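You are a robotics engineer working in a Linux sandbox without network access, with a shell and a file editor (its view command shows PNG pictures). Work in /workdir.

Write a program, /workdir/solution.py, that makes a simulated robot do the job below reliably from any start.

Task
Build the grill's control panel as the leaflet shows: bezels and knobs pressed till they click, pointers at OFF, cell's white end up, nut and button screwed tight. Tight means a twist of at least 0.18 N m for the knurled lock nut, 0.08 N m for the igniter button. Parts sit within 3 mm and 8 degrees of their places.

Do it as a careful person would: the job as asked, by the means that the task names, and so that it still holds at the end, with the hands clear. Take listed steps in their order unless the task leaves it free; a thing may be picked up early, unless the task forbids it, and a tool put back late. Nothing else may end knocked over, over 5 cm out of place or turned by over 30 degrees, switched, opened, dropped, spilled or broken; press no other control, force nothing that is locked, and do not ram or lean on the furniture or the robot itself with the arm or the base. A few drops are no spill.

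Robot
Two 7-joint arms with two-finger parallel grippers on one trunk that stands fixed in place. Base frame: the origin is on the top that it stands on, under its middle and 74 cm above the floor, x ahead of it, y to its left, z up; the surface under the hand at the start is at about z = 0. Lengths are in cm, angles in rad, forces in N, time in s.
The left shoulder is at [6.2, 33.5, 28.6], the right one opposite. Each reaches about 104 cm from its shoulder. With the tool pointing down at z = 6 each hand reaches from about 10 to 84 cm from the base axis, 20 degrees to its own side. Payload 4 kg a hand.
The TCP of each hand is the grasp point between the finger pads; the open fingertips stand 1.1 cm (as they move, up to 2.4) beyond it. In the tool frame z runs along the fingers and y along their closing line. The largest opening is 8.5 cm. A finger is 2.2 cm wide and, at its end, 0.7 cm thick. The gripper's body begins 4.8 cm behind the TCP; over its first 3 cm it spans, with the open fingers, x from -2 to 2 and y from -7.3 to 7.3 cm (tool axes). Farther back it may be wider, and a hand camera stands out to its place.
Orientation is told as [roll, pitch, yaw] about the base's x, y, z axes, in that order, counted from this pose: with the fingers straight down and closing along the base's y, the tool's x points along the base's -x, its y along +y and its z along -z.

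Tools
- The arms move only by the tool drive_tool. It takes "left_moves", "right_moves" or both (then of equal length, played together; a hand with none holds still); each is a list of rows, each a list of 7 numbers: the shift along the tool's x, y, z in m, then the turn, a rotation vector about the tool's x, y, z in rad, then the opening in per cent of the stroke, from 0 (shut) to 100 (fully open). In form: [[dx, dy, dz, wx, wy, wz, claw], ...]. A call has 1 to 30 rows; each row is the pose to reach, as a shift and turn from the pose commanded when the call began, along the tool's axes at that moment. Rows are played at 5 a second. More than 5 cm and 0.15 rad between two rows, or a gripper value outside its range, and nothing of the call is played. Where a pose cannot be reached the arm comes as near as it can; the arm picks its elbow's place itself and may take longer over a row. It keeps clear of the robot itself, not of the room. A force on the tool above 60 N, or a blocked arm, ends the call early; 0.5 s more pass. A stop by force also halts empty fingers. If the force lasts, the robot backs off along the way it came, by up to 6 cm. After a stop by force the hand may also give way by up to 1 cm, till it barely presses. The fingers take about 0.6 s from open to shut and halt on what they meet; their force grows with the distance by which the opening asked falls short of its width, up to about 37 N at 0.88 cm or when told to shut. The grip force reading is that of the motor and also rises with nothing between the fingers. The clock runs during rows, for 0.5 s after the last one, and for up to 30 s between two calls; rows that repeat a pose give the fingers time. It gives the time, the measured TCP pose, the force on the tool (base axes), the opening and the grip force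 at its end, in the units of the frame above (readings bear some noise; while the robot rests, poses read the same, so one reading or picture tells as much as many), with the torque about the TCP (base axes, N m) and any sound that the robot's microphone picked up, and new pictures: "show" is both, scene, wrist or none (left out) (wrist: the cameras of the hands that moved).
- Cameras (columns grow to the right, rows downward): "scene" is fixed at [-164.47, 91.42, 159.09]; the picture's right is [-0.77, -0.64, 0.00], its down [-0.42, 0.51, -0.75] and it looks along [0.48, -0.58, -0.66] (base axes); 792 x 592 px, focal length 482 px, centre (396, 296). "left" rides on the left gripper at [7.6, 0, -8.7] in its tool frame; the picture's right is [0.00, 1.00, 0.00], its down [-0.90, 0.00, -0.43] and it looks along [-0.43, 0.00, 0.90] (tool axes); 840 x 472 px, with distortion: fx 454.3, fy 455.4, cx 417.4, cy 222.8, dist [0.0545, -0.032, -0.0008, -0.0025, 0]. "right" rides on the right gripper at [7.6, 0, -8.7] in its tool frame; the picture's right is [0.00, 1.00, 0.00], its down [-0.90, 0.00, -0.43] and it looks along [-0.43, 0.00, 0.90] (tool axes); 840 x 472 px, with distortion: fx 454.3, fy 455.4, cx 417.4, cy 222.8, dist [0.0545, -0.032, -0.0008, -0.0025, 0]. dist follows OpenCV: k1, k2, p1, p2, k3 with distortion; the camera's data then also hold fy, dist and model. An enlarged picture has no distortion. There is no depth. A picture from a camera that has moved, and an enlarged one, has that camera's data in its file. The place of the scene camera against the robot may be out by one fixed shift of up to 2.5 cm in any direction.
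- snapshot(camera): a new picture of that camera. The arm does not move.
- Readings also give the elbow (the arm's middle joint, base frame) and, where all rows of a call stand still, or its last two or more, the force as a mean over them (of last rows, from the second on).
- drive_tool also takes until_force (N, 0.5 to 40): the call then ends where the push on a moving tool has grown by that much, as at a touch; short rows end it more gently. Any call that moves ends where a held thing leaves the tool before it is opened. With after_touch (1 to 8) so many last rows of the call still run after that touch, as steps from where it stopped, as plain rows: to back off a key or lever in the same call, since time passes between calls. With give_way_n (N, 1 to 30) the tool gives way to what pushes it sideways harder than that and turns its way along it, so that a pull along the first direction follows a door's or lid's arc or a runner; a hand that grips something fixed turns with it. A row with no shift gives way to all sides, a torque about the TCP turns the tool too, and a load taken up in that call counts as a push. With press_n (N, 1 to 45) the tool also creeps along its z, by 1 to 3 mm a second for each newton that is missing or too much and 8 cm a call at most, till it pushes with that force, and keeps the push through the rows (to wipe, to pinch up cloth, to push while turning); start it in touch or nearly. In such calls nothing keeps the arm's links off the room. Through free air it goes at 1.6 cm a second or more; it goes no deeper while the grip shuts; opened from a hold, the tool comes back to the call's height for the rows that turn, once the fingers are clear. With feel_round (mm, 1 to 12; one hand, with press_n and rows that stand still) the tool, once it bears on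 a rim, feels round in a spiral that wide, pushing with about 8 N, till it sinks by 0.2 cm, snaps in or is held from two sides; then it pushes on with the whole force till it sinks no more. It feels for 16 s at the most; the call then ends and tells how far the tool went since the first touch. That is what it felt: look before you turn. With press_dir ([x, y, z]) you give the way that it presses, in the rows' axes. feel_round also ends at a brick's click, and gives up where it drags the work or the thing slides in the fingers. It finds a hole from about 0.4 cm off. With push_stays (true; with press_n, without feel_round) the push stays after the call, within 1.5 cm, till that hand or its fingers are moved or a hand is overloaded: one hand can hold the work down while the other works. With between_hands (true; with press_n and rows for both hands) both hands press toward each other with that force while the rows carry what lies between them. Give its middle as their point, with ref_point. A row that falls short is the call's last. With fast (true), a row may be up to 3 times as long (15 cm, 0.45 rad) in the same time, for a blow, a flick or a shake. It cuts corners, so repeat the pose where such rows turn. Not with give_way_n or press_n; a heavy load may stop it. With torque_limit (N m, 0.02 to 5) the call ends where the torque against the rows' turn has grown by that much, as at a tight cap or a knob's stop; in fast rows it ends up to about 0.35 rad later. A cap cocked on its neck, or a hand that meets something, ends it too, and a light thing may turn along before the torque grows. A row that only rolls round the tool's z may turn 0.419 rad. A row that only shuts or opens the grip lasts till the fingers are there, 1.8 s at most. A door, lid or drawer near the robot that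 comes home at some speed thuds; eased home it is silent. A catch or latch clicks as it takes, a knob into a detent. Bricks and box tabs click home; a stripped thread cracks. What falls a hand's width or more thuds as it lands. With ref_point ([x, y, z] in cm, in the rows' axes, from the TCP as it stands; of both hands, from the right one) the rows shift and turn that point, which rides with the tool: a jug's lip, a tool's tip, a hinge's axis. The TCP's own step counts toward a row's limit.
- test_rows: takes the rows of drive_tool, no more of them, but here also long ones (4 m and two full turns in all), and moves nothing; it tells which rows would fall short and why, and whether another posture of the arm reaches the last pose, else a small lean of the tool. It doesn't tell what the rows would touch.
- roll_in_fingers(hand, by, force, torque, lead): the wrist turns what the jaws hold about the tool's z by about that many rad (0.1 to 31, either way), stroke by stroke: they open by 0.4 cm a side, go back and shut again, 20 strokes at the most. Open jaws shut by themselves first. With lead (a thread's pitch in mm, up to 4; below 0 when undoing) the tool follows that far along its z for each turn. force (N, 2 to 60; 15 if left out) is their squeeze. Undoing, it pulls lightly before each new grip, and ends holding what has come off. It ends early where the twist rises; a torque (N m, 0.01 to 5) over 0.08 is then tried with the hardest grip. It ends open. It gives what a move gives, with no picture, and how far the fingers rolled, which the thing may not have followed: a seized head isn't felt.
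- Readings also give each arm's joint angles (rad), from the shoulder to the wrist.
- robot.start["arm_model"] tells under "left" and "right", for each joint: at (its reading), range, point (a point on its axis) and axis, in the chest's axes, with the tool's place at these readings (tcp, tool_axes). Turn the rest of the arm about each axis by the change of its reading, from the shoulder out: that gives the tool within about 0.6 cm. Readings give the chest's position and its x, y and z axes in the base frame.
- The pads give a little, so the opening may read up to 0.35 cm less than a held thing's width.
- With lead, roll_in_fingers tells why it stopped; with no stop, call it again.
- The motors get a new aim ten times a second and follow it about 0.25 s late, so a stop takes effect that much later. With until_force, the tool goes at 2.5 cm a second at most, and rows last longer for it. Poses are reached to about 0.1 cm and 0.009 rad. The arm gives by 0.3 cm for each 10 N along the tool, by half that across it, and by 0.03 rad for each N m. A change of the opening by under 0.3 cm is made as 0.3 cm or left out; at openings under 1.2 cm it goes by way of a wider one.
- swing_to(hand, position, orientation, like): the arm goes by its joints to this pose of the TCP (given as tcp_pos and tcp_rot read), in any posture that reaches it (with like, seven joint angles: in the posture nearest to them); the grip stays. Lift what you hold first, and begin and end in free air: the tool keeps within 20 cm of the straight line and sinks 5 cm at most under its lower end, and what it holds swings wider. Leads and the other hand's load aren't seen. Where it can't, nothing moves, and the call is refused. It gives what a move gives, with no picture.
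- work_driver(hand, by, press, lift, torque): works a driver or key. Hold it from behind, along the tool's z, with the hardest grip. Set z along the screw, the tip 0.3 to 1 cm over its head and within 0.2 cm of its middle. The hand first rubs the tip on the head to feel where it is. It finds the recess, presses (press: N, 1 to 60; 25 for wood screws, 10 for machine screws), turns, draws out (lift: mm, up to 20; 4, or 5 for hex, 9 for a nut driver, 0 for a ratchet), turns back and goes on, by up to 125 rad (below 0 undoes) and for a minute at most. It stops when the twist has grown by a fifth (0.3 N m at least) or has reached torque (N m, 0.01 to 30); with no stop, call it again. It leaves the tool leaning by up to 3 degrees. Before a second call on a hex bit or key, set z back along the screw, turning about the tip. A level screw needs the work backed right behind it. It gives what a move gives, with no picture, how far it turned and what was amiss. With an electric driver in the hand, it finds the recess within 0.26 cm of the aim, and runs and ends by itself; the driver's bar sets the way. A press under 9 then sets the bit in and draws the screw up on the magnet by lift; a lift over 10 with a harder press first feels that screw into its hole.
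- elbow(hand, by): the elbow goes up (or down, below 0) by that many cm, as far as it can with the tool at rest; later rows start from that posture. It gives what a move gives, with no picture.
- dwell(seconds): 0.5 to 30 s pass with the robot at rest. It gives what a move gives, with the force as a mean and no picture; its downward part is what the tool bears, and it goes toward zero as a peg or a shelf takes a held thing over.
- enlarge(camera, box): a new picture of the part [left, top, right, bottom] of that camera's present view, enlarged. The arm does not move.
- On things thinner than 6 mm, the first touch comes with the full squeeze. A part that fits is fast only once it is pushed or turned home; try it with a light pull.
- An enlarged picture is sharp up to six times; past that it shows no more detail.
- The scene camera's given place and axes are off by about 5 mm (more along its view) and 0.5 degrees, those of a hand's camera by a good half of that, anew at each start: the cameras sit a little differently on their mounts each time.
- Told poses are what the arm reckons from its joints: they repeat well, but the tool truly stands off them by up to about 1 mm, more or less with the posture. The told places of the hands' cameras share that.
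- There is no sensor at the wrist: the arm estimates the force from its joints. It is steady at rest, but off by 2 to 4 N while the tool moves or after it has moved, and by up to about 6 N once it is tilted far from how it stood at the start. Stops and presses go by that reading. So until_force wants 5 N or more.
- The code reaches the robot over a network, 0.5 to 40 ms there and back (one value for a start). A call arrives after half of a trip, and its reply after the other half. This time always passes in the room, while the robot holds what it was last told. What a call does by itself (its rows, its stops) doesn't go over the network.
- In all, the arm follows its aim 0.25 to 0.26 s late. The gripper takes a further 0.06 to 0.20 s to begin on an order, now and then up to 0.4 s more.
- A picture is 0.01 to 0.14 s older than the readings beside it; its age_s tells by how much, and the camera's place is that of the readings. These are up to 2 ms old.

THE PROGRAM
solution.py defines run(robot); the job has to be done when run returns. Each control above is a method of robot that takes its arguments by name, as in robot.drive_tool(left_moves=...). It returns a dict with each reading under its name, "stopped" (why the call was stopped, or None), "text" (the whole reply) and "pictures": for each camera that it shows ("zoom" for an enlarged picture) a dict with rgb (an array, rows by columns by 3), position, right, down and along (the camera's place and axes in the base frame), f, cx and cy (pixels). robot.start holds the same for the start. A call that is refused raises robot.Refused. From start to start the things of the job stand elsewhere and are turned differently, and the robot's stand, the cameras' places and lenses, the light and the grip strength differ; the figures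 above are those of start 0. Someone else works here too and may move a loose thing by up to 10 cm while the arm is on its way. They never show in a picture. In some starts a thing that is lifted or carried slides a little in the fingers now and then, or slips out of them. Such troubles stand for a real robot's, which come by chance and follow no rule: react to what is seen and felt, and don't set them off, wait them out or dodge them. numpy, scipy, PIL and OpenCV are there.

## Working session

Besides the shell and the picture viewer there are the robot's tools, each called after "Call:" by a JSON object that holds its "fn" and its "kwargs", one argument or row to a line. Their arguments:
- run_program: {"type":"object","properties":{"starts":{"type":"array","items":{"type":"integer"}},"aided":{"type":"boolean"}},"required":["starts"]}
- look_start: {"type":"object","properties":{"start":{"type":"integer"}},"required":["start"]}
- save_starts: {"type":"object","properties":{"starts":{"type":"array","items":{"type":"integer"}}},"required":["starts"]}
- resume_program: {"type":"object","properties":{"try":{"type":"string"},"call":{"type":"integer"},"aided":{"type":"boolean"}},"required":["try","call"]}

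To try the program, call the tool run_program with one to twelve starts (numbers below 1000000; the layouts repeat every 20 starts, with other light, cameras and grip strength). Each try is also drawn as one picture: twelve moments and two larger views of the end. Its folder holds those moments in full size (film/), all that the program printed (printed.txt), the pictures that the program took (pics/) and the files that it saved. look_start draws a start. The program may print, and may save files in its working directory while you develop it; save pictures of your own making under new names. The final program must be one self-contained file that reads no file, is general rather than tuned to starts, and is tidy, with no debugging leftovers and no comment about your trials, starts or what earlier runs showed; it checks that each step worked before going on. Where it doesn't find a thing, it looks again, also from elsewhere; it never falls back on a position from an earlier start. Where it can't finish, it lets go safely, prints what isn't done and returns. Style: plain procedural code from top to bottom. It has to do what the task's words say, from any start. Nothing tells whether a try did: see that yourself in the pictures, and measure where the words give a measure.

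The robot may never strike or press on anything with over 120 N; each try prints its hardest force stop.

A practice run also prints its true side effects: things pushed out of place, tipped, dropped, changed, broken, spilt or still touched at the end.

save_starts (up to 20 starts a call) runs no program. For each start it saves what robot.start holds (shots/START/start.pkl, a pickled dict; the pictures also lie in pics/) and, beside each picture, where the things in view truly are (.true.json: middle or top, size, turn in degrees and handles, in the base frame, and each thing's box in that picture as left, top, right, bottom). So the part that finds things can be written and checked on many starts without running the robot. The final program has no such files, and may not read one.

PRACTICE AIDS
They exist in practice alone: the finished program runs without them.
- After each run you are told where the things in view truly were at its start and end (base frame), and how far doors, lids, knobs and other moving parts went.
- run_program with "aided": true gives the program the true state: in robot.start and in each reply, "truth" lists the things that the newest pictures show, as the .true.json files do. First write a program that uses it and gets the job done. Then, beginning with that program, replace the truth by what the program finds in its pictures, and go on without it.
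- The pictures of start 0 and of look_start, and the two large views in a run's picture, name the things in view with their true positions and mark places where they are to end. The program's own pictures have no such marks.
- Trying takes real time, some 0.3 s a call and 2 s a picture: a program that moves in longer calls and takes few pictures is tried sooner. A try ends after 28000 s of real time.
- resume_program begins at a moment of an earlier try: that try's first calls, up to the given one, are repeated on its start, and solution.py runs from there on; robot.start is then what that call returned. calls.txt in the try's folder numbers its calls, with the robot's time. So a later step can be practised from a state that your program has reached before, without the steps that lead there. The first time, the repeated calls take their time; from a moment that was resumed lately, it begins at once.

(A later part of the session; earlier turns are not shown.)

Call:
{"fn": "run_program", "kwargs": {
  "starts": [0,1,2,3,4,5,6,7,8,9],
  "aided": true
}}

```text
start 0: the program ran to its end; ended at 52 s after 16 calls; force stops 0; side effects: none; picture: runs/007_start0/film.png
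truly, at the start (base frame, cm): control panel middle [44.8, 14.2, 1.7], turned -91.0 degrees; gas valve middle [34.7, 51.9, 3.2], turned 19.0 degrees; gas valve middle [50.4, 48.1, 3.2], turned -5.0 degrees; gas valve middle [18.3, 10.2, 3.2], turned -55.0 degrees; igniter module middle [45.6, 60.6, 3.7], turned -57.0 degrees; igniter cell middle [32.1, 46.3, 2.5], turned -71.0 degrees; knob bezel middle [12.5, -13.5, 0.7], turned 109.0 degrees; control knob middle [13.0, -26.5, 1.6], turned -4.0 degrees; knob bezel middle [33.2, -17.0, 0.7], turned -22.0 degrees; control knob middle [23.3, -31.9, 1.6], turned -48.0 degrees; knob bezel middle [47.4, -16.0, 0.7], turned 174.0 degrees; control knob middle [37.1, -25.6, 1.6], turned 62.0 degrees; knob bezel middle [65.5, -10.8, 0.7], turned 107.0 degrees; control knob middle [54.6, -24.3, 1.6], turned 93.0 degrees; knurled lock nut middle [61.3, 47.4, 0.5], turned 168.0 degrees; igniter button middle [58.4, 53.8, 1.3], turned 147.0 degrees
truly, at the end (base frame, cm): control panel middle [44.8, 14.2, 1.7], turned -91.0 degrees; gas valve middle [34.7, 51.9, 3.2], turned 19.0 degrees; gas valve middle [50.4, 48.1, 3.2], turned -5.0 degrees; gas valve middle [18.3, 10.2, 3.2], turned -55.0 degrees; gas valve middle [18.8, 22.6, 3.2], turned -151.0 degrees; igniter module middle [45.6, 60.6, 3.7], turned -57.0 degrees; igniter cell middle [32.1, 46.3, 2.5], turned -71.0 degrees; knob bezel middle [12.5, -13.5, 0.7], turned 109.0 degrees; control knob middle [13.0, -26.5, 1.6], turned -4.0 degrees; knob bezel middle [33.2, -17.0, 0.7], turned -22.0 degrees; control knob middle [23.3, -31.9, 1.6], turned -48.0 degrees; knob bezel middle [47.4, -16.0, 0.7], turned 174.0 degrees; control knob middle [37.1, -25.6, 1.6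], turned 62.0 degrees; knob bezel middle [65.5, -10.8, 0.7], turned 107.0 degrees; control knob middle [54.6, -24.3, 1.6], turned 93.0 degrees; knurled lock nut middle [61.3, 47.4, 0.5], turned 168.0 degrees

start 1: the program ran to its end; ended at 46 s after 16 calls; force stops 0; side effects: none; picture: runs/007_start1/film.png
truly, at the start (base frame, cm): control panel middle [45.3, 4.9, 1.7], turned -92.0 degrees; gas valve middle [50.9, 46.2, 3.2], turned 56.0 degrees; gas valve middle [14.0, 12.9, 3.2], turned -177.0 degrees; gas valve middle [6.9, 23.6, 3.2], turned 53.0 degrees; igniter module middle [30.3, 35.3, 3.7], turned 81.0 degrees; igniter cell middle [39.8, 55.0, 2.5], turned -161.0 degrees; control knob middle [18.5, -44.5, 1.6], turned -168.0 degrees; knob bezel middle [37.3, -28.6, 0.7], turned -76.0 degrees; control knob middle [25.8, -36.1, 1.6], turned -113.0 degrees; knob bezel middle [45.8, -25.9, 0.7], turned 176.0 degrees; control knob middle [41.4, -38.4, 1.6], turned -176.0 degrees; knob bezel middle [62.7, -25.2, 0.7], turned 168.0 degrees; control knob middle [59.1, -44.6, 1.6], turned 147.0 degrees; knurled lock nut middle [46.3, 33.6, 0.5], turned -3.0 degrees; igniter button middle [52.0, 52.5, 1.3], turned 75.0 degrees; kebab skewer middle [30.1, 61.6, 9.1], turned -90.0 degrees
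truly, at the end (base frame, cm): control panel middle [45.3, 4.9, 1.7], turned -92.0 degrees; gas valve middle [50.9, 46.2, 3.2], turned 56.0 degrees; gas valve middle [14.0, 12.9, 3.2], turned -177.0 degrees; gas valve middle [6.9, 23.6, 3.2], turned 53.0 degrees; igniter module middle [30.3, 35.3, 3.7], turned 81.0 degrees; knob bezel middle [14.3, -21.6, 0.7], turned 64.0 degrees; control knob middle [18.5, -44.5, 1.6], turned -168.0 degrees; knob bezel middle [37.3, -28.6, 0.7], turned -76.0 degrees; control knob middle [25.8, -36.1, 1.6], turned -113.0 degrees; knob bezel middle [45.8, -25.9, 0.7], turned 176.0 degrees; control knob middle [41.4, -38.4, 1.6], turned -176.0 degrees; knob bezel middle [62.7, -25.2, 0.7], turned 168.0 degrees; control knob middle [59.1, -44.6, 1.6], turned 147.0 degrees; kebab skewer middle [30.1, 61.6, 9.1], turned -90.0 degrees; smoking chips carton middle [21.5, -66.0, 0.8], turned 5.0 degrees

start 2: the program ran to its end; ended at 53 s after 16 calls; force stops 0; side effects: none; picture: runs/007_start2/film.png
truly, at the start (base frame, cm): control panel middle [45.2, -26.0, 1.7], turned -90.0 degrees; gas valve middle [10.3, 7.1, 3.2], turned 71.0 degrees; gas valve middle [21.5, 4.7, 3.2], turned 178.0 degrees; gas valve middle [58.4, 16.5, 3.2], turned -162.0 degrees; gas valve middle [7.7, -11.5, 3.2], turned 142.0 degrees; igniter module middle [47.5, 6.0, 3.7], turned -118.0 degrees; igniter cell middle [35.8, 16.2, 2.5], turned -94.0 degrees; knob bezel middle [8.0, -45.7, 0.7], turned -8.0 degrees; control knob middle [12.4, -72.1, 1.6], turned -126.0 degrees; knob bezel middle [27.7, -60.8, 0.7], turned -63.0 degrees; control knob middle [22.0, -72.2, 1.6], turned -123.0 degrees; knob bezel middle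 [37.5, -60.0, 0.7], turned 3.0 degrees; control knob middle [36.4, -67.2, 1.6], turned 174.0 degrees; knob bezel middle [48.4, -54.9, 0.7], turned -93.0 degrees; control knob middle [58.5, -64.8, 1.6], turned -26.0 degrees; knurled lock nut middle [59.1, 7.8, 0.5], turned -17.0 degrees
truly, at the end (base frame, cm): control panel middle [45.2, -26.0, 1.7], turned -90.0 degrees; gas valve middle [10.3, 7.1, 3.2], turned 71.0 degrees; gas valve middle [21.5, 4.7, 3.2], turned 178.0 degrees; gas valve middle [58.4, 16.5, 3.2], turned -162.0 degrees; gas valve middle [7.7, -11.5, 3.2], turned 142.0 degrees; igniter module middle [47.5, 6.0, 3.7], turned -118.0 degrees; igniter cell middle [35.8, 16.2, 2.5], turned -94.0 degrees; knob bezel middle [8.0, -45.7, 0.7], turned -8.0 degrees; control knob middle [12.4, -72.1, 1.6], turned -126.0 degrees; knob bezel middle [27.7, -60.8, 0.7], turned -63.0 degrees; control knob middle [22.0, -72.2, 1.6], turned -123.0 degrees; knob bezel middle [37.5, -60.0, 0.7], turned 3.0 degrees; control knob middle [36.4, -67.2, 1.6], turned 174.0 degrees; knob bezel middle [48.4, -54.9, 0.7], turned -93.0 degrees; control knob middle [58.5, -64.8, 1.6], turned -26.0 degrees; knurled lock nut middle [59.1, 7.8, 0.5], turned -17.0 degrees

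start 3: the program ran to its end; ended at 45 s after 16 calls; force stops 0; side effects: none; picture: runs/007_start3/film.png
truly, at the start (base frame, cm): control panel middle [44.7, -6.0, 1.7], turned -88.0 degrees; gas valve middle [18.5, -16.1, 3.2], turned 108.0 degrees; gas valve middle [13.9, 12.6, 3.2], turned -54.0 degrees; gas valve middle [42.5, 24.6, 3.2], turned 66.0 degrees; gas valve middle [15.3, 4.8, 3.2], turned 111.0 degrees; igniter module middle [51.3, 25.6, 3.7], turned 87.0 degrees; igniter cell middle [55.1, 38.8, 2.5], turned -119.0 degrees; knob bezel middle [32.1, -40.8, 0.7], turned -61.0 degrees; knob bezel middle [44.3, -36.8, 0.7], turned -87.0 degrees; control knob middle [42.1, -52.1, 1.6], turned -106.0 degrees; knob bezel middle [64.8, -36.7, 0.7], turned 25.0 degrees; control knob middle [50.9, -47.4, 1.6], turned -57.0 degrees; knurled lock nut middle [57.8, 26.8, 0.5], turned 165.0 degrees; igniter button middle [38.0, 40.9, 1.3], turned 174.0 degrees; leaflet middle [63.9, -5.8, 13.3], turned -88.0 degrees; kebab skewer middle [30.1, 47.1, 9.1], turned -90.0 degrees
truly, at the end (base frame, cm): control panel middle [44.7, -6.0, 1.7], turned -88.0 degrees; gas valve middle [18.5, -16.1, 3.2], turned 108.0 degrees; gas valve middle [13.9, 12.6, 3.2], turned -54.0 degrees; gas valve middle [42.5, 24.6, 3.2], turned 66.0 degrees; gas valve middle [15.3, 4.8, 3.2], turned 111.0 degrees; igniter module middle [51.3, 25.6, 3.7], turned 87.0 degrees; igniter cell middle [55.1, 38.8, 2.5], turned -119.0 degrees; knob bezel middle [16.6, -25.2, 0.7], turned -159.0 degrees; control knob middle [14.6, -44.6, 1.6], turned -149.0 degrees; knob bezel middle [32.1, -40.8, 0.7], turned -61.0 degrees; control knob middle [29.1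, -52.5, 1.6], turned -125.0 degrees; knob bezel middle [44.3, -36.8, 0.7], turned -87.0 degrees; control knob middle [42.1, -52.1, 1.6], turned -106.0 degrees; knob bezel middle [64.8, -36.7, 0.7], turned 25.0 degrees; control knob middle [50.9, -47.4, 1.6], turned -57.0 degrees; knurled lock nut middle [57.8, 26.8, 0.5], turned 165.0 degrees

start 4: the program ran to its end; ended at 46 s after 16 calls; force stops 0; side effects: none; picture: runs/007_start4/film.png
truly, at the start (base frame, cm): control panel middle [44.2, -1.9, 1.7], turned -91.0 degrees; gas valve middle [41.5, 30.8, 3.2], turned 68.0 degrees; gas valve middle [15.3, 28.5, 3.2], turned -148.0 degrees; igniter module middle [62.6, 45.4, 3.7], turned -33.0 degrees; control knob middle [32.4, -42.9, 1.6], turned -149.0 degrees; knob bezel middle [41.2, -31.2, 0.7], turned -87.0 degrees; control knob middle [42.1, -40.0, 1.6], turned 91.0 degrees; knob bezel middle [53.8, -31.8, 0.7], turned -88.0 degrees; control knob middle [54.0, -48.2, 1.6], turned 76.0 degrees; knurled lock nut middle [52.8, 30.7, 0.5], turned -33.0 degrees; igniter button middle [45.2, 48.1, 1.3], turned 106.0 degrees; leaflet middle [63.0, 1.2, 13.3], turned -92.0 degrees; kebab skewer middle [30.1, 52.1, 9.1], turned -90.0 degrees; kebab skewer middle [25.1, 52.1, 9.1], turned -90.0 degrees; kebab skewer middle [30.1, 56.6, 9.1], turned -90.0 degrees; kebab skewer middle [25.1, 56.4, 9.1], turned -90.0 degrees
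truly, at the end (base frame, cm): control panel middle [44.2, -1.9, 1.7], turned -91.0 degrees; gas valve middle [11.8, 17.0, 3.2], turned -165.0 degrees; gas valve middle [41.5, 30.8, 3.2], turned 68.0 degrees; gas valve middle [15.3, 28.5, 3.2], turned -148.0 degrees; igniter module middle [62.6, 45.4, 3.7], turned -33.0 degrees; control knob middle [18.1, -42.4, 1.6], turned -156.0 degrees; control knob middle [32.4, -42.9, 1.6], turned -149.0 degrees; control knob middle [42.1, -40.0, 1.6], turned 91.0 degrees; control knob middle [54.0, -48.2, 1.6], turned 76.0 degrees; igniter button middle [45.2, 48.1, 1.3], turned 106.0 degrees; kebab skewer middle [30.1, 52.1, 9.1], turned -90.0 degrees; kebab skewer middle [30.1, 56.6, 9.1], turned -90.0 degrees; kebab skewer middle [25.1, 52.1, 9.1], turned -90.0 degrees; kebab skewer middle [25.1, 56.4, 9.1], turned -90.0 degrees; kebab skewer middle [30.1, 60.9, 9.1], turned -90.0 degrees; kebab skewer middle [25.1, 61.1, 9.1], turned -90.0 degrees

start 5: the program ran to its end; ended at 46 s after 16 calls; force stops 0; side effects: none; picture: runs/007_start5/film.png
truly, at the start (base frame, cm): control panel middle [45.4, 5.0, 1.7], turned -88.0 degrees; gas valve middle [11.2, 45.7, 3.2], turned 14.0 degrees; gas valve middle [29.7, 36.3, 3.2], turned -156.0 degrees; gas valve middle [17.7, 39.3, 3.2], turned 167.0 degrees; gas valve middle [7.7, 19.1, 3.2], turned -45.0 degrees; igniter module middle [15.1, 14.6, 3.7], turned 169.0 degrees; igniter cell middle [26.6, 41.9, 2.5], turned 66.0 degrees; knob bezel middle [5.7, -16.6, 0.7], turned -118.0 degrees; control knob middle [22.2, -38.5, 1.6], turned 61.0 degrees; control knob middle [35.3, -35.9, 1.6], turned -28.0 degrees; knob bezel middle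 [42.8, -26.4, 0.7], turned 165.0 degrees; control knob middle [36.7, -43.7, 1.6], turned 54.0 degrees; knob bezel middle [59.5, -27.3, 0.7], turned -88.0 degrees; control knob middle [55.2, -45.3, 1.6], turned 86.0 degrees; knurled lock nut middle [58.8, 33.0, 0.5], turned 49.0 degrees; igniter button middle [57.1, 51.5, 1.3], turned -27.0 degrees
truly, at the end (base frame, cm): control panel middle [45.4, 5.0, 1.7], turned -88.0 degrees; gas valve middle [11.2, 45.7, 3.2], turned 14.0 degrees; gas valve middle [29.7, 36.3, 3.2], turned -156.0 degrees; gas valve middle [17.7, 39.3, 3.2], turned 167.0 degrees; gas valve middle [7.7, 19.1, 3.2], turned -45.0 degrees; igniter module middle [15.1, 14.6, 3.7], turned 169.0 degrees; igniter cell middle [26.6, 41.9, 2.5], turned 66.0 degrees; knob bezel middle [5.7, -16.6, 0.7], turned -118.0 degrees; control knob middle [22.2, -38.5, 1.6], turned 61.0 degrees; knob bezel middle [23.0, -26.7, 0.7], turned -113.0 degrees; control knob middle [35.3, -35.9, 1.6], turned -28.0 degrees; knob bezel middle [42.8, -26.4, 0.7], turned 165.0 degrees; control knob middle [36.7, -43.7, 1.6], turned 54.0 degrees; knob bezel middle [59.5, -27.3, 0.7], turned -88.0 degrees; control knob middle [55.2, -45.3, 1.6], turned 86.0 degrees; knurled lock nut middle [58.8, 33.0, 0.5], turned 49.0 degrees

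start 6: the program ran to its end; ended at 47 s after 16 calls; force stops 0; side effects: none; picture: runs/007_start6/film.png
truly, at the start (base frame, cm): control panel middle [45.7, -6.0, 1.7], turned -91.0 degrees; gas valve middle [43.5, 22.4, 3.2], turned 158.0 degrees; gas valve middle [66.9, 27.5, 3.2], turned -129.0 degrees; igniter module middle [58.6, 25.0, 3.7], turned -151.0 degrees; igniter cell middle [39.9, 36.2, 2.5], turned -19.0 degrees; knob bezel middle [18.8, -37.4, 0.7], turned -166.0 degrees; control knob middle [17.6, -54.8, 1.6], turned 17.0 degrees; knob bezel middle [30.0, -36.9, 0.7], turned 15.0 degrees; control knob middle [26.5, -48.8, 1.6], turned -117.0 degrees; knob bezel middle [38.9, -38.0, 0.7], turned 79.0 degrees; control knob middle [40.1, -47.5, 1.6], turned 99.0 degrees; knob bezel middle [60.2, -36.3, 0.7], turned -99.0 degrees; control knob middle [50.4, -46.0, 1.6], turned 54.0 degrees; knurled lock nut middle [51.5, 22.6, 0.5], turned -107.0 degrees; igniter button middle [48.9, 31.0, 1.3], turned -168.0 degrees; leaflet middle [63.9, -3.3, 13.3], turned -88.0 degrees
truly, at the end (base frame, cm): control panel middle [45.7, -6.0, 1.7], turned -91.0 degrees; gas valve middle [43.5, 22.4, 3.2], turned 158.0 degrees; gas valve middle [26.4, 24.6, 3.2], turned 118.0 degrees; igniter module middle [58.6, 25.0, 3.7], turned -151.0 degrees; igniter cell middle [39.9, 36.2, 2.5], turned -19.0 degrees; knob bezel middle [18.8, -37.4, 0.7], turned -166.0 degrees; control knob middle [17.6, -54.8, 1.6], turned 17.0 degrees; knob bezel middle [30.0, -36.9, 0.7], turned 15.0 degrees; control knob middle [26.5, -48.8, 1.6], turned -117.0 degrees; knob bezel middle [38.9, -38.0, 0.7], turned 79.0 degrees; control knob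 middle [40.1, -47.5, 1.6], turned 99.0 degrees; knob bezel middle [60.2, -36.3, 0.7], turned -99.0 degrees; control knob middle [50.4, -46.0, 1.6], turned 54.0 degrees; knurled lock nut middle [51.5, 22.6, 0.5], turned -107.0 degrees; igniter button middle [48.9, 31.0, 1.3], turned -168.0 degrees; kebab skewer middle [25.1, 56.1, 9.1], turned -90.0 degrees

start 7: the program ran to its end; ended at 47 s after 16 calls; force stops 0; side effects: none; picture: runs/007_start7/film.png
truly, at the start (base frame, cm): control panel middle [45.3, -6.4, 1.7], turned -91.0 degrees; gas valve middle [43.4, 28.4, 3.2], turned -147.0 degrees; gas valve middle [68.8, 26.8, 3.2], turned -111.0 degrees; gas valve middle [18.4, 41.4, 3.2], turned 97.0 degrees; gas valve middle [20.0, 29.9, 3.2], turned -170.0 degrees; igniter module middle [63.1, 18.8, 3.7], turned 147.0 degrees; igniter cell middle [38.4, 29.4, 2.5], turned 57.0 degrees; knob bezel middle [21.6, -43.1, 0.7], turned 58.0 degrees; knob bezel middle [34.2, -37.1, 0.7], turned -103.0 degrees; control knob middle [34.9, -47.4, 1.6], turned -121.0 degrees; knob bezel middle [42.6, -35.6, 0.7], turned 102.0 degrees; control knob middle [42.6, -44.5, 1.6], turned 22.0 degrees; knob bezel middle [59.5, -34.6, 0.7], turned 97.0 degrees; control knob middle [59.1, -42.7, 1.6], turned -156.0 degrees; knurled lock nut middle [47.3, 40.4, 0.5], turned -117.0 degrees; igniter button middle [63.2, 32.4, 1.3], turned -113.0 degrees
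truly, at the end (base frame, cm): control panel middle [45.3, -6.4, 1.7], turned -91.0 degrees; gas valve middle [43.4, 28.4, 3.2], turned -147.0 degrees; gas valve middle [68.8, 26.8, 3.2], turned -111.0 degrees; gas valve middle [18.4, 41.4, 3.2], turned 97.0 degrees; gas valve middle [20.0, 29.9, 3.2], turned -170.0 degrees; igniter module middle [63.1, 18.8, 3.7], turned 147.0 degrees; igniter cell middle [38.4, 29.4, 2.5], turned 57.0 degrees; knob bezel middle [21.6, -43.1, 0.7], turned 58.0 degrees; control knob middle [23.7, -52.8, 1.6], turned 155.0 degrees; knob bezel middle [34.2, -37.1, 0.7], turned -103.0 degrees; control knob middle [34.9, -47.4, 1.6], turned -121.0 degrees; knob bezel middle [42.6, -35.6, 0.7], turned 102.0 degrees; control knob middle [42.6, -44.5, 1.6], turned 22.0 degrees; knob bezel middle [59.5, -34.6, 0.7], turned 97.0 degrees; control knob middle [59.1, -42.7, 1.6], turned -156.0 degrees; igniter button middle [63.2, 32.4, 1.3], turned -113.0 degrees

start 8: the program ran to its end; ended at 47 s after 16 calls; force stops 0; side effects: none; picture: runs/007_start8/film.png
truly, at the start (base frame, cm): control panel middle [45.8, -1.2, 1.7], turned -90.0 degrees; gas valve middle [17.8, -0.4, 3.2], turned -1.0 degrees; gas valve middle [32.8, 38.4, 3.2], turned 111.0 degrees; igniter module middle [39.4, 30.7, 3.7], turned -7.0 degrees; igniter cell middle [55.4, 35.8, 2.5], turned 82.0 degrees; knob bezel middle [16.2, -35.2, 0.7], turned -102.0 degrees; control knob middle [26.5, -43.2, 1.6], turned -11.0 degrees; knob bezel middle [28.0, -33.5, 0.7], turned -61.0 degrees; control knob middle [35.8, -47.7, 1.6], turned -147.0 degrees; knob bezel middle [42.6, -31.3, 0.7], turned -60.0 degrees; control knob middle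 [47.5, -40.2, 1.6], turned 165.0 degrees; knob bezel middle [57.1, -34.4, 0.7], turned 158.0 degrees; control knob middle [56.2, -43.0, 1.6], turned -112.0 degrees; knurled lock nut middle [64.2, 25.2, 0.5], turned 127.0 degrees; igniter button middle [45.5, 28.5, 1.3], turned -55.0 degrees; kebab skewer middle [30.1, 52.1, 9.1], turned -90.0 degrees
truly, at the end (base frame, cm): control panel middle [45.8, -1.2, 1.7], turned -90.0 degrees; gas valve middle [17.8, -0.4, 3.2], turned -1.0 degrees; gas valve middle [32.8, 38.4, 3.2], turned 111.0 degrees; gas valve middle [10.7, 11.5, 3.2], turned 58.0 degrees; igniter module middle [39.4, 30.7, 3.7], turned -7.0 degrees; knob bezel middle [16.2, -35.2, 0.7], turned -102.0 degrees; control knob middle [26.5, -43.2, 1.6], turned -11.0 degrees; knob bezel middle [28.0, -33.5, 0.7], turned -61.0 degrees; control knob middle [35.8, -47.7, 1.6], turned -147.0 degrees; knob bezel middle [42.6, -31.3, 0.7], turned -60.0 degrees; control knob middle [47.5, -40.2, 1.6], turned 165.0 degrees; knob bezel middle [57.1, -34.4, 0.7], turned 158.0 degrees; control knob middle [56.2, -43.0, 1.6], turned -112.0 degrees; knurled lock nut middle [64.2, 25.2, 0.5], turned 127.0 degrees; igniter button middle [45.5, 28.5, 1.3], turned -55.0 degrees; spit rod middle [43.0, 65.4, 2.4], turned 0.0 degrees

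start 9: the program ran to its end; ended at 55 s after 16 calls; force stops 0; side effects: none; picture: runs/007_start9/film.png
truly, at the start (base frame, cm): control panel middle [45.8, -18.1, 1.7], turned -90.0 degrees; gas valve middle [21.1, -9.3, 3.2], turned 134.0 degrees; gas valve middle [42.6, 27.1, 3.2], turned -54.0 degrees; gas valve middle [4.2, 8.3, 3.2], turned -162.0 degrees; gas valve middle [31.6, 25.6, 3.2], turned -125.0 degrees; igniter module middle [8.6, -0.2, 3.7], turned 103.0 degrees; igniter cell middle [51.1, 23.2, 2.5], turned -2.0 degrees; knob bezel middle [22.4, -47.7, 0.7], turned 123.0 degrees; control knob middle [5.8, -45.0, 1.6], turned 94.0 degrees; knob bezel middle [32.2, -46.9, 0.7], turned -98.0 degrees; control knob middle [22.1, -55.5, 1.6], turned 88.0 degrees; knob bezel middle [40.9, -50.4, 0.7], turned -78.0 degrees; control knob middle [33.2, -60.3, 1.6], turned 156.0 degrees; knob bezel middle [50.2, -50.4, 0.7], turned 62.0 degrees; control knob middle [42.4, -59.6, 1.6], turned 162.0 degrees; knurled lock nut middle [57.9, 11.6, 0.5], turned 167.0 degrees
truly, at the end (base frame, cm): control panel middle [45.8, -18.1, 1.7], turned -90.0 degrees; gas valve middle [21.1, -9.3, 3.2], turned 134.0 degrees; gas valve middle [42.6, 27.1, 3.2], turned -54.0 degrees; gas valve middle [4.2, 8.3, 3.2], turned -162.0 degrees; gas valve middle [31.6, 25.6, 3.2], turned -125.0 degrees; igniter module middle [8.6, -0.2, 3.7], turned 103.0 degrees; igniter cell middle [51.1, 23.2, 2.5], turned -2.0 degrees; knob bezel middle [22.4, -47.7, 0.7], turned 123.0 degrees; control knob middle [5.8, -45.0, 1.6], turned 94.0 degrees; knob bezel middle [32.2, -46.9, 0.7], turned -98.0 degrees; control knob middle [22.1, -55.5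, 1.6], turned 88.0 degrees; knob bezel middle [40.9, -50.4, 0.7], turned -78.0 degrees; control knob middle [33.2, -60.3, 1.6], turned 156.0 degrees; knob bezel middle [50.2, -50.4, 0.7], turned 62.0 degrees; control knob middle [42.4, -59.6, 1.6], turned 162.0 degrees; knurled lock nut middle [57.9, 11.6, 0.5], turned 167.0 degrees
```

Call:
{"fn": "run_program", "kwargs": {
  "starts": [10,11,12,13,14,15,16,17,18,19],
  "aided": true
}}

```text
start 10: the program ran to its end; ended at 54 s after 16 calls; force stops 0; side effects: none; picture: runs/008_start10/film.png
truly, at the start (base frame, cm): control panel middle [44.6, 12.0, 1.7], turned -93.0 degrees; gas valve middle [35.5, 57.3, 3.2], turned 75.0 degrees; gas valve middle [17.7, 44.1, 3.2], turned 116.0 degrees; gas valve middle [23.5, 53.2, 3.2], turned 68.0 degrees; igniter module middle [43.4, 61.7, 3.7], turned 175.0 degrees; igniter cell middle [55.0, 52.0, 2.5], turned 140.0 degrees; knob bezel middle [12.6, -4.9, 0.7], turned -119.0 degrees; control knob middle [11.4, -17.5, 1.6], turned 110.0 degrees; knob bezel middle [33.8, -19.4, 0.7], turned -89.0 degrees; control knob middle [21.7, -30.2, 1.6], turned -94.0 degrees; knob bezel middle [42.6, -19.9, 0.7], turned -90.0 degrees; control knob middle [34.6, -34.4, 1.6], turned 149.0 degrees; knob bezel middle [60.0, -16.6, 0.7], turned -89.0 degrees; control knob middle [52.1, -34.2, 1.6], turned -60.0 degrees; knurled lock nut middle [45.0, 42.1, 0.5], turned 89.0 degrees; igniter button middle [59.9, 54.4, 1.3], turned -133.0 degrees
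truly, at the end (base frame, cm): control panel middle [44.6, 12.0, 1.7], turned -93.0 degrees; gas valve middle [35.5, 57.3, 3.2], turned 75.0 degrees; gas valve middle [17.7, 44.1, 3.2], turned 116.0 degrees; gas valve middle [7.0, 22.9, 3.2], turned 35.0 degrees; gas valve middle [23.5, 53.2, 3.2], turned 68.0 degrees; igniter module middle [43.4, 61.7, 3.7], turned 175.0 degrees; igniter cell middle [55.0, 52.0, 2.5], turned 140.0 degrees; knob bezel middle [12.6, -4.9, 0.7], turned -119.0 degrees; control knob middle [11.4, -17.5, 1.6], turned 110.0 degrees; knob bezel middle [33.8, -19.4, 0.7], turned -89.0 degrees; control knob middle [21.7, -30.2, 1.6], turned -94.0 degrees; knob bezel middle [42.6, -19.9, 0.7], turned -90.0 degrees; knob bezel middle [60.0, -16.6, 0.7], turned -89.0 degrees; knurled lock nut middle [45.0, 42.1, 0.5], turned 89.0 degrees; igniter button middle [59.9, 54.4, 1.3], turned -133.0 degrees; kebab skewer middle [30.1, 67.1, 9.1], turned -90.0 degrees

start 11: the program ran to its end; ended at 55 s after 16 calls; force stops 0; side effects: none; picture: runs/008_start11/film.png
truly, at the start (base frame, cm): control panel middle [45.2, 9.0, 1.7], turned -90.0 degrees; gas valve middle [44.1, 39.3, 3.2], turned -135.0 degrees; gas valve middle [36.1, 40.7, 3.2], turned -170.0 degrees; gas valve middle [58.2, 40.1, 3.2], turned -43.0 degrees; gas valve middle [28.2, 45.8, 3.2], turned -114.0 degrees; igniter module middle [19.2, 20.1, 3.7], turned -117.0 degrees; igniter cell middle [36.3, 62.8, 2.5], turned 61.0 degrees; knob bezel middle [18.1, -15.9, 0.7], turned -92.0 degrees; control knob middle [18.4, -36.8, 1.6], turned -176.0 degrees; knob bezel middle [24.0, -24.5, 0.7], turned -107.0 degrees; control knob middle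 [32.1, -35.6, 1.6], turned -118.0 degrees; knob bezel middle [42.5, -26.2, 0.7], turned -63.0 degrees; control knob middle [44.2, -35.1, 1.6], turned 127.0 degrees; knob bezel middle [52.2, -24.1, 0.7], turned 41.0 degrees; control knob middle [63.6, -20.8, 1.6], turned 170.0 degrees; knurled lock nut middle [54.6, 32.9, 0.5], turned -79.0 degrees
truly, at the end (base frame, cm): control panel middle [45.2, 9.0, 1.7], turned -90.0 degrees; gas valve middle [44.1, 39.3, 3.2], turned -135.0 degrees; gas valve middle [36.1, 40.7, 3.2], turned -170.0 degrees; gas valve middle [58.2, 40.1, 3.2], turned -43.0 degrees; gas valve middle [28.2, 45.8, 3.2], turned -114.0 degrees; igniter module middle [19.2, 20.1, 3.7], turned -117.0 degrees; igniter cell middle [36.3, 62.8, 2.5], turned 61.0 degrees; knob bezel middle [18.1, -15.9, 0.7], turned -92.0 degrees; knob bezel middle [24.0, -24.5, 0.7], turned -107.0 degrees; control knob middle [32.1, -35.6, 1.6], turned -118.0 degrees; knob bezel middle [42.5, -26.2, 0.7], turned -63.0 degrees; control knob middle [44.2, -35.1, 1.6], turned 127.0 degrees; knob bezel middle [52.2, -24.1, 0.7], turned 41.0 degrees; control knob middle [63.6, -20.8, 1.6], turned 170.0 degrees; knurled lock nut middle [54.6, 32.9, 0.5], turned -79.0 degrees; igniter button middle [50.8, 52.8, 1.3], turned 19.0 degrees

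start 12: the program ran to its end; ended at 45 s after 16 calls; force stops 0; side effects: none; picture: runs/008_start12/film.png
truly, at the start (base frame, cm): control panel middle [40.0, 1.5, 1.7], turned -91.0 degrees; gas valve middle [10.9, 4.5, 3.2], turned 92.0 degrees; gas valve middle [16.0, 42.1, 3.2], turned 74.0 degrees; gas valve middle [12.4, 23.9, 3.2], turned -151.0 degrees; gas valve middle [22.8, 42.7, 3.2], turned 155.0 degrees; igniter module middle [10.7, 13.7, 3.7], turned 132.0 degrees; igniter cell middle [30.8, 42.6, 2.5], turned 112.0 degrees; knob bezel middle [5.4, -18.4, 0.7], turned -147.0 degrees; knob bezel middle [25.5, -29.7, 0.7], turned -112.0 degrees; knob bezel middle [36.7, -29.3, 0.7], turned -62.0 degrees; control knob middle [33.0, -41.0, 1.6], turned 170.0 degrees; knob bezel middle [56.9, -27.9, 0.7], turned 100.0 degrees; control knob middle [42.3, -44.5, 1.6], turned 47.0 degrees; knurled lock nut middle [56.2, 35.7, 0.5], turned 36.0 degrees; igniter button middle [57.0, 44.4, 1.3], turned -174.0 degrees; leaflet middle [59.3, 1.3, 13.3], turned -90.0 degrees
truly, at the end (base frame, cm): control panel middle [40.0, 1.5, 1.7], turned -91.0 degrees; gas valve middle [10.9, 4.5, 3.2], turned 92.0 degrees; gas valve middle [16.0, 42.1, 3.2], turned 74.0 degrees; gas valve middle [12.4, 23.9, 3.2], turned -151.0 degrees; gas valve middle [22.8, 42.7, 3.2], turned 155.0 degrees; igniter module middle [10.7, 13.7, 3.7], turned 132.0 degrees; igniter cell middle [30.8, 42.6, 2.5], turned 112.0 degrees; knob bezel middle [5.4, -18.4, 0.7], turned -147.0 degrees; control knob middle [21.8, -45.1, 1.6], turned -87.0 degrees; knob bezel middle [25.5, -29.7, 0.7], turned -112.0 degrees; knob bezel middle [36.7, -29.3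, 0.7], turned -62.0 degrees; control knob middle [33.0, -41.0, 1.6], turned 170.0 degrees; knob bezel middle [56.9, -27.9, 0.7], turned 100.0 degrees; control knob middle [42.3, -44.5, 1.6], turned 47.0 degrees; knurled lock nut middle [56.2, 35.7, 0.5], turned 36.0 degrees; igniter button middle [57.0, 44.4, 1.3], turned -174.0 degrees

start 13: the program ran to its end; ended at 46 s after 16 calls; force stops 0; side effects: none; picture: runs/008_start13/film.png
truly, at the start (base frame, cm): control panel middle [43.9, 3.5, 1.7], turned -91.0 degrees; gas valve middle [52.2, 39.3, 3.2], turned 4.0 degrees; gas valve middle [25.2, 40.4, 3.2], turned -48.0 degrees; gas valve middle [43.7, 53.2, 3.2], turned -34.0 degrees; igniter module middle [10.9, 1.8, 3.7], turned 8.0 degrees; igniter cell middle [40.7, 30.0, 2.5], turned -7.0 degrees; knob bezel middle [18.3, -27.1, 0.7], turned -56.0 degrees; control knob middle [23.2, -45.3, 1.6], turned 41.0 degrees; knob bezel middle [33.7, -31.9, 0.7], turned -106.0 degrees; control knob middle [23.1, -36.7, 1.6], turned -110.0 degrees; knob bezel middle [44.9, -37.4, 0.7], turned -22.0 degrees; control knob middle [37.0, -44.4, 1.6], turned 80.0 degrees; knob bezel middle [56.0, -23.4, 0.7], turned 36.0 degrees; control knob middle [54.4, -40.1, 1.6], turned 169.0 degrees; knurled lock nut middle [57.6, 34.0, 0.5], turned 23.0 degrees; igniter button middle [59.1, 43.4, 1.3], turned 28.0 degrees
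truly, at the end (base frame, cm): control panel middle [43.9, 3.5, 1.7], turned -91.0 degrees; gas valve middle [52.2, 39.3, 3.2], turned 4.0 degrees; gas valve middle [25.2, 40.4, 3.2], turned -48.0 degrees; gas valve middle [43.7, 53.2, 3.2], turned -34.0 degrees; igniter module middle [10.9, 1.8, 3.7], turned 8.0 degrees; knob bezel middle [18.3, -27.1, 0.7], turned -56.0 degrees; control knob middle [23.2, -45.3, 1.6], turned 41.0 degrees; knob bezel middle [33.7, -31.9, 0.7], turned -106.0 degrees; control knob middle [23.1, -36.7, 1.6], turned -110.0 degrees; knob bezel middle [44.9, -37.4, 0.7], turned -22.0 degrees; control knob middle [37.0, -44.4, 1.6], turned 80.0 degrees; knob bezel middle [56.0, -23.4, 0.7], turned 36.0 degrees; control knob middle [54.4, -40.1, 1.6], turned 169.0 degrees; smoking chips carton middle [21.5, -66.0, 0.8], turned 5.0 degrees; spit rod middle [43.0, 70.4, 2.4], turned 0.0 degrees

start 14: the program ran to its end; ended at 44 s after 16 calls; force stops 0; side effects: none; picture: runs/008_start14/film.png
truly, at the start (base frame, cm): control panel middle [35.9, -13.9, 1.7], turned -88.0 degrees; gas valve middle [49.1, 9.1, 3.2], turned 168.0 degrees; igniter module middle [45.7, 16.4, 3.7], turned -156.0 degrees; knob bezel middle [-2.8, -51.7, 0.7], turned -84.0 degrees; control knob middle [5.0, -63.8, 1.6], turned -52.0 degrees; knob bezel middle [23.2, -47.3, 0.7], turned -99.0 degrees; control knob middle [14.4, -47.9, 1.6], turned -116.0 degrees; knob bezel middle [32.2, -43.8, 0.7], turned -109.0 degrees; control knob middle [29.4, -55.6, 1.6], turned -6.0 degrees; knob bezel middle [41.9, -51.2, 0.7], turned -124.0 degrees; control knob middle [51.0, -54.0, 1.6], turned -32.0 degrees; leaflet middle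 [54.6, -19.6, 13.3], turned -90.0 degrees
truly, at the end (base frame, cm): control panel middle [35.9, -13.9, 1.7], turned -88.0 degrees; gas valve middle [13.6, 26.8, 3.2], turned -82.0 degrees; gas valve middle [20.9, 14.0, 3.2], turned 116.0 degrees; gas valve middle [4.6, 7.9, 3.2], turned -178.0 degrees; gas valve middle [49.1, 9.1, 3.2], turned 168.0 degrees; igniter module middle [45.7, 16.4, 3.7], turned -156.0 degrees; knob bezel middle [-2.8, -51.7, 0.7], turned -84.0 degrees; control knob middle [5.0, -63.8, 1.6], turned -52.0 degrees; knob bezel middle [23.2, -47.3, 0.7], turned -99.0 degrees; control knob middle [14.4, -47.9, 1.6], turned -116.0 degrees; knob bezel middle [32.2, -43.8, 0.7], turned -109.0 degrees; control knob middle [29.4, -55.6, 1.6], turned -6.0 degrees; knob bezel middle [41.9, -51.2, 0.7], turned -124.0 degrees; control knob middle [51.0, -54.0, 1.6], turned -32.0 degrees; igniter button middle [24.6, 22.7, 1.3], turned 77.0 degrees; kebab skewer middle [15.1, 37.1, 9.1], turned -90.0 degrees

start 15: the program ran to its end; ended at 45 s after 16 calls; force stops 0; side effects: none; picture: runs/008_start15/film.png
truly, at the start (base frame, cm): control panel middle [45.5, -9.3, 1.7], turned -91.0 degrees; gas valve middle [25.9, 27.6, 3.2], turned -19.0 degrees; gas valve middle [36.6, 33.7, 3.2], turned -95.0 degrees; gas valve middle [44.8, 21.9, 3.2], turned 172.0 degrees; igniter module middle [17.5, 3.6, 3.7], turned -12.0 degrees; igniter cell middle [49.7, 23.5, 2.5], turned -161.0 degrees; knob bezel middle [21.0, -43.0, 0.7], turned 3.0 degrees; control knob middle [11.2, -49.9, 1.6], turned 83.0 degrees; knob bezel middle [33.0, -42.0, 0.7], turned -79.0 degrees; control knob middle [16.3, -57.4, 1.6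], turned 113.0 degrees; knob bezel middle [41.3, -44.5, 0.7], turned -99.0 degrees; control knob middle [34.7, -53.2, 1.6], turned -170.0 degrees; knob bezel middle [55.9, -39.3, 0.7], turned 74.0 degrees; control knob middle [55.4, -50.0, 1.6], turned -14.0 degrees; knurled lock nut middle [57.1, 26.9, 0.5], turned -57.0 degrees; igniter button middle [49.4, 28.6, 1.3], turned 32.0 degrees
truly, at the end (base frame, cm): control panel middle [45.5, -9.3, 1.7], turned -91.0 degrees; gas valve middle [25.9, 27.6, 3.2], turned -19.0 degrees; gas valve middle [14.6, 21.9, 3.2], turned 90.0 degrees; gas valve middle [36.6, 33.7, 3.2], turned -95.0 degrees; gas valve middle [44.8, 21.9, 3.2], turned 172.0 degrees; igniter module middle [17.5, 3.6, 3.7], turned -12.0 degrees; knob bezel middle [21.0, -43.0, 0.7], turned 3.0 degrees; control knob middle [11.2, -49.9, 1.6], turned 83.0 degrees; knob bezel middle [33.0, -42.0, 0.7], turned -79.0 degrees; control knob middle [16.3, -57.4, 1.6], turned 113.0 degrees; knob bezel middle [41.3, -44.5, 0.7], turned -99.0 degrees; control knob middle [34.7, -53.2, 1.6], turned -170.0 degrees; knob bezel middle [55.9, -39.3, 0.7], turned 74.0 degrees; control knob middle [55.4, -50.0, 1.6], turned -14.0 degrees; kebab skewer middle [25.1, 51.1, 9.1], turned -90.0 degrees; kebab skewer middle [30.1, 46.6, 9.1], turned -90.0 degrees

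start 16: the program ran to its end; ended at 46 s after 16 calls; force stops 0; side effects: none; picture: runs/008_start16/film.png
truly, at the start (base frame, cm): control panel middle [46.4, -5.8, 1.7], turned -89.0 degrees; gas valve middle [49.6, 23.0, 3.2], turned -4.0 degrees; gas valve middle [20.2, 30.8, 3.2], turned -145.0 degrees; igniter cell middle [41.2, 22.0, 2.5], turned 68.0 degrees; knob bezel middle [18.8, -24.6, 0.7], turned -51.0 degrees; control knob middle [16.0, -38.9, 1.6], turned 118.0 degrees; knob bezel middle [29.9, -37.6, 0.7], turned -104.0 degrees; control knob middle [23.4, -52.1, 1.6], turned 26.0 degrees; knob bezel middle [41.6, -35.9, 0.7], turned -82.0 degrees; control knob middle [39.2, -46.0, 1.6], turned -84.0 degrees; knob bezel middle [54.7, -41.7, 0.7], turned -12.0 degrees; control knob middle [53.3, -52.2, 1.6], turned -113.0 degrees; knurled lock nut middle [58.8, 16.4, 0.5], turned -140.0 degrees; igniter button middle [67.1, 22.7, 1.3], turned -142.0 degrees; leaflet middle [64.4, -8.9, 13.3], turned -88.0 degrees; kebab skewer middle [25.1, 51.4, 9.1], turned -90.0 degrees
truly, at the end (base frame, cm): control panel middle [46.4, -5.8, 1.7], turned -89.0 degrees; gas valve middle [49.6, 23.0, 3.2], turned -4.0 degrees; gas valve middle [11.4, 17.7, 3.2], turned 132.0 degrees; gas valve middle [20.2, 30.8, 3.2], turned -145.0 degrees; igniter module middle [20.5, 24.6, 3.7], turned -173.0 degrees; igniter cell middle [41.2, 22.0, 2.5], turned 68.0 degrees; knob bezel middle [18.8, -24.6, 0.7], turned -51.0 degrees; control knob middle [16.0, -38.9, 1.6], turned 118.0 degrees; knob bezel middle [29.9, -37.6, 0.7], turned -104.0 degrees; control knob middle [23.4, -52.1, 1.6], turned 26.0 degrees; knob bezel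 middle [41.6, -35.9, 0.7], turned -82.0 degrees; control knob middle [39.2, -46.0, 1.6], turned -84.0 degrees; knob bezel middle [54.7, -41.7, 0.7], turned -12.0 degrees; control knob middle [53.3, -52.2, 1.6], turned -113.0 degrees; knurled lock nut middle [58.8, 16.4, 0.5], turned -140.0 degrees; igniter button middle [67.1, 22.7, 1.3], turned -142.0 degrees

start 17: the program ran to its end; ended at 45 s after 16 calls; force stops 0; side effects: none; picture: runs/008_start17/film.png
truly, at the start (base frame, cm): control panel middle [39.0, 2.8, 1.7], turned -92.0 degrees; gas valve middle [44.2, 53.2, 3.2], turned 117.0 degrees; gas valve middle [24.3, 44.6, 3.2], turned 62.0 degrees; gas valve middle [31.4, 36.4, 3.2], turned -71.0 degrees; igniter module middle [58.6, 33.0, 3.7], turned -33.0 degrees; igniter cell middle [35.4, 47.0, 2.5], turned -169.0 degrees; knob bezel middle [3.6, -12.7, 0.7], turned 83.0 degrees; control knob middle [1.7, -23.2, 1.6], turned -28.0 degrees; knob bezel middle [19.5, -26.7, 0.7], turned -69.0 degrees; control knob middle [15.1, -35.4, 1.6], turned -126.0 degrees; knob bezel middle [37.1, -28.9, 0.7], turned -110.0 degrees; control knob middle [31.9, -38.9, 1.6], turned -56.0 degrees; knob bezel middle [53.4, -23.8, 0.7], turned -77.0 degrees; control knob middle [46.0, -30.5, 1.6], turned 4.0 degrees; knurled lock nut middle [50.6, 35.2, 0.5], turned -137.0 degrees; igniter button middle [40.6, 32.9, 1.3], turned -93.0 degrees
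truly, at the end (base frame, cm): control panel middle [39.0, 2.8, 1.7], turned -92.0 degrees; gas valve middle [44.2, 53.2, 3.2], turned 117.0 degrees; gas valve middle [14.2, 24.5, 3.2], turned -156.0 degrees; gas valve middle [24.3, 44.6, 3.2], turned 62.0 degrees; knob bezel middle [3.6, -12.7, 0.7], turned 83.0 degrees; control knob middle [1.7, -23.2, 1.6], turned -28.0 degrees; knob bezel middle [19.5, -26.7, 0.7], turned -69.0 degrees; control knob middle [15.1, -35.4, 1.6], turned -126.0 degrees; knob bezel middle [37.1, -28.9, 0.7], turned -110.0 degrees; control knob middle [31.9, -38.9, 1.6], turned -56.0 degrees; knob bezel middle [53.4, -23.8, 0.7], turned -77.0 degrees; control knob middle [46.0, -30.5, 1.6], turned 4.0 degrees; igniter button middle [40.6, 32.9, 1.3], turned -93.0 degrees; kebab skewer middle [20.1, 66.1, 9.1], turned -90.0 degrees; spit rod middle [38.0, 70.4, 2.4], turned 0.0 degrees; smoking chips carton middle [16.5, -66.0, 0.8], turned 5.0 degrees

start 18: the program ran to its end; ended at 55 s after 16 calls; force stops 0; side effects: none; picture: runs/008_start18/film.png
truly, at the start (base frame, cm): control panel middle [44.4, -27.7, 1.7], turned -90.0 degrees; gas valve middle [15.9, -5.1, 3.2], turned -8.0 degrees; gas valve middle [46.3, 0.8, 3.2], turned -159.0 degrees; gas valve middle [15.5, 3.6, 3.2], turned -65.0 degrees; gas valve middle [67.8, 9.9, 3.2], turned -98.0 degrees; igniter module middle [27.3, 6.9, 3.7], turned 7.0 degrees; knob bezel middle [13.4, -55.4, 0.7], turned 5.0 degrees; control knob middle [22.3, -67.7, 1.6], turned 121.0 degrees; knob bezel middle [23.1, -57.4, 0.7], turned -69.0 degrees; control knob middle [31.6, -72.4, 1.6], turned 47.0 degrees; knob bezel middle [34.3, -58.3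, 0.7], turned -14.0 degrees; control knob middle [45.7, -69.6, 1.6], turned -80.0 degrees; knob bezel middle [62.8, -53.5, 0.7], turned -61.0 degrees; control knob middle [59.2, -72.0, 1.6], turned -36.0 degrees; igniter button middle [45.2, 22.2, 1.3], turned -55.0 degrees; leaflet middle [62.5, -23.3, 13.3], turned -89.0 degrees
truly, at the end (base frame, cm): control panel middle [44.4, -27.7, 1.7], turned -90.0 degrees; gas valve middle [15.9, -5.1, 3.2], turned -8.0 degrees; gas valve middle [46.3, 0.8, 3.2], turned -159.0 degrees; gas valve middle [15.5, 3.6, 3.2], turned -65.0 degrees; gas valve middle [67.8, 9.9, 3.2], turned -98.0 degrees; igniter module middle [27.3, 6.9, 3.7], turned 7.0 degrees; igniter cell middle [20.6, 16.8, 2.5], turned 37.0 degrees; knob bezel middle [13.4, -55.4, 0.7], turned 5.0 degrees; control knob middle [22.3, -67.7, 1.6], turned 121.0 degrees; knob bezel middle [23.1, -57.4, 0.7], turned -69.0 degrees; control knob middle [31.6, -72.4, 1.6], turned 47.0 degrees; knob bezel middle [34.3, -58.3, 0.7], turned -14.0 degrees; control knob middle [45.7, -69.6, 1.6], turned -80.0 degrees; knob bezel middle [62.8, -53.5, 0.7], turned -61.0 degrees; control knob middle [59.2, -72.0, 1.6], turned -36.0 degrees; knurled lock nut middle [38.5, 5.4, 0.5], turned 142.0 degrees

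start 19: the program ran to its end; ended at 46 s after 16 calls; force stops 0; side effects: none; picture: runs/008_start19/film.png
truly, at the start (base frame, cm): control panel middle [45.0, 0.2, 1.7], turned -88.0 degrees; gas valve middle [48.9, 30.3, 3.2], turned 61.0 degrees; gas valve middle [37.8, 45.1, 3.2], turned 38.0 degrees; gas valve middle [10.6, -0.2, 3.2], turned -147.0 degrees; igniter module middle [24.4, 39.3, 3.7], turned 42.0 degrees; igniter cell middle [40.7, 32.9, 2.5], turned -25.0 degrees; knob bezel middle [10.8, -22.8, 0.7], turned -42.0 degrees; knob bezel middle [28.6, -32.5, 0.7], turned -112.0 degrees; control knob middle [28.0, -49.4, 1.6], turned -178.0 degrees; knob bezel middle [47.9, -30.8, 0.7], turned -1.0 degrees; control knob middle [38.7, -41.1, 1.6], turned 50.0 degrees; knob bezel middle [56.9, -33.3, 0.7], turned 112.0 degrees; control knob middle [55.0, -45.5, 1.6], turned 8.0 degrees; knurled lock nut middle [48.6, 39.8, 0.5], turned 8.0 degrees; igniter button middle [49.7, 46.2, 1.3], turned -75.0 degrees; kebab skewer middle [25.1, 52.1, 9.1], turned -90.0 degrees
truly, at the end (base frame, cm): control panel middle [45.0, 0.2, 1.7], turned -88.0 degrees; gas valve middle [37.8, 45.1, 3.2], turned 38.0 degrees; gas valve middle [10.6, -0.2, 3.2], turned -147.0 degrees; igniter module middle [24.4, 39.3, 3.7], turned 42.0 degrees; knob bezel middle [10.8, -22.8, 0.7], turned -42.0 degrees; control knob middle [18.5, -43.6, 1.6], turned -110.0 degrees; knob bezel middle [28.6, -32.5, 0.7], turned -112.0 degrees; control knob middle [28.0, -49.4, 1.6], turned -178.0 degrees; knob bezel middle [47.9, -30.8, 0.7], turned -1.0 degrees; control knob middle [38.7, -41.1, 1.6], turned 50.0 degrees; knob bezel middle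 [56.9, -33.3, 0.7], turned 112.0 degrees; control knob middle [55.0, -45.5, 1.6], turned 8.0 degrees; knurled lock nut middle [48.6, 39.8, 0.5], turned 8.0 degrees; igniter button middle [49.7, 46.2, 1.3], turned -75.0 degrees; kebab skewer middle [25.1, 52.1, 9.1], turned -90.0 degrees; kebab skewer middle [30.1, 56.6, 9.1], turned -90.0 degrees
```

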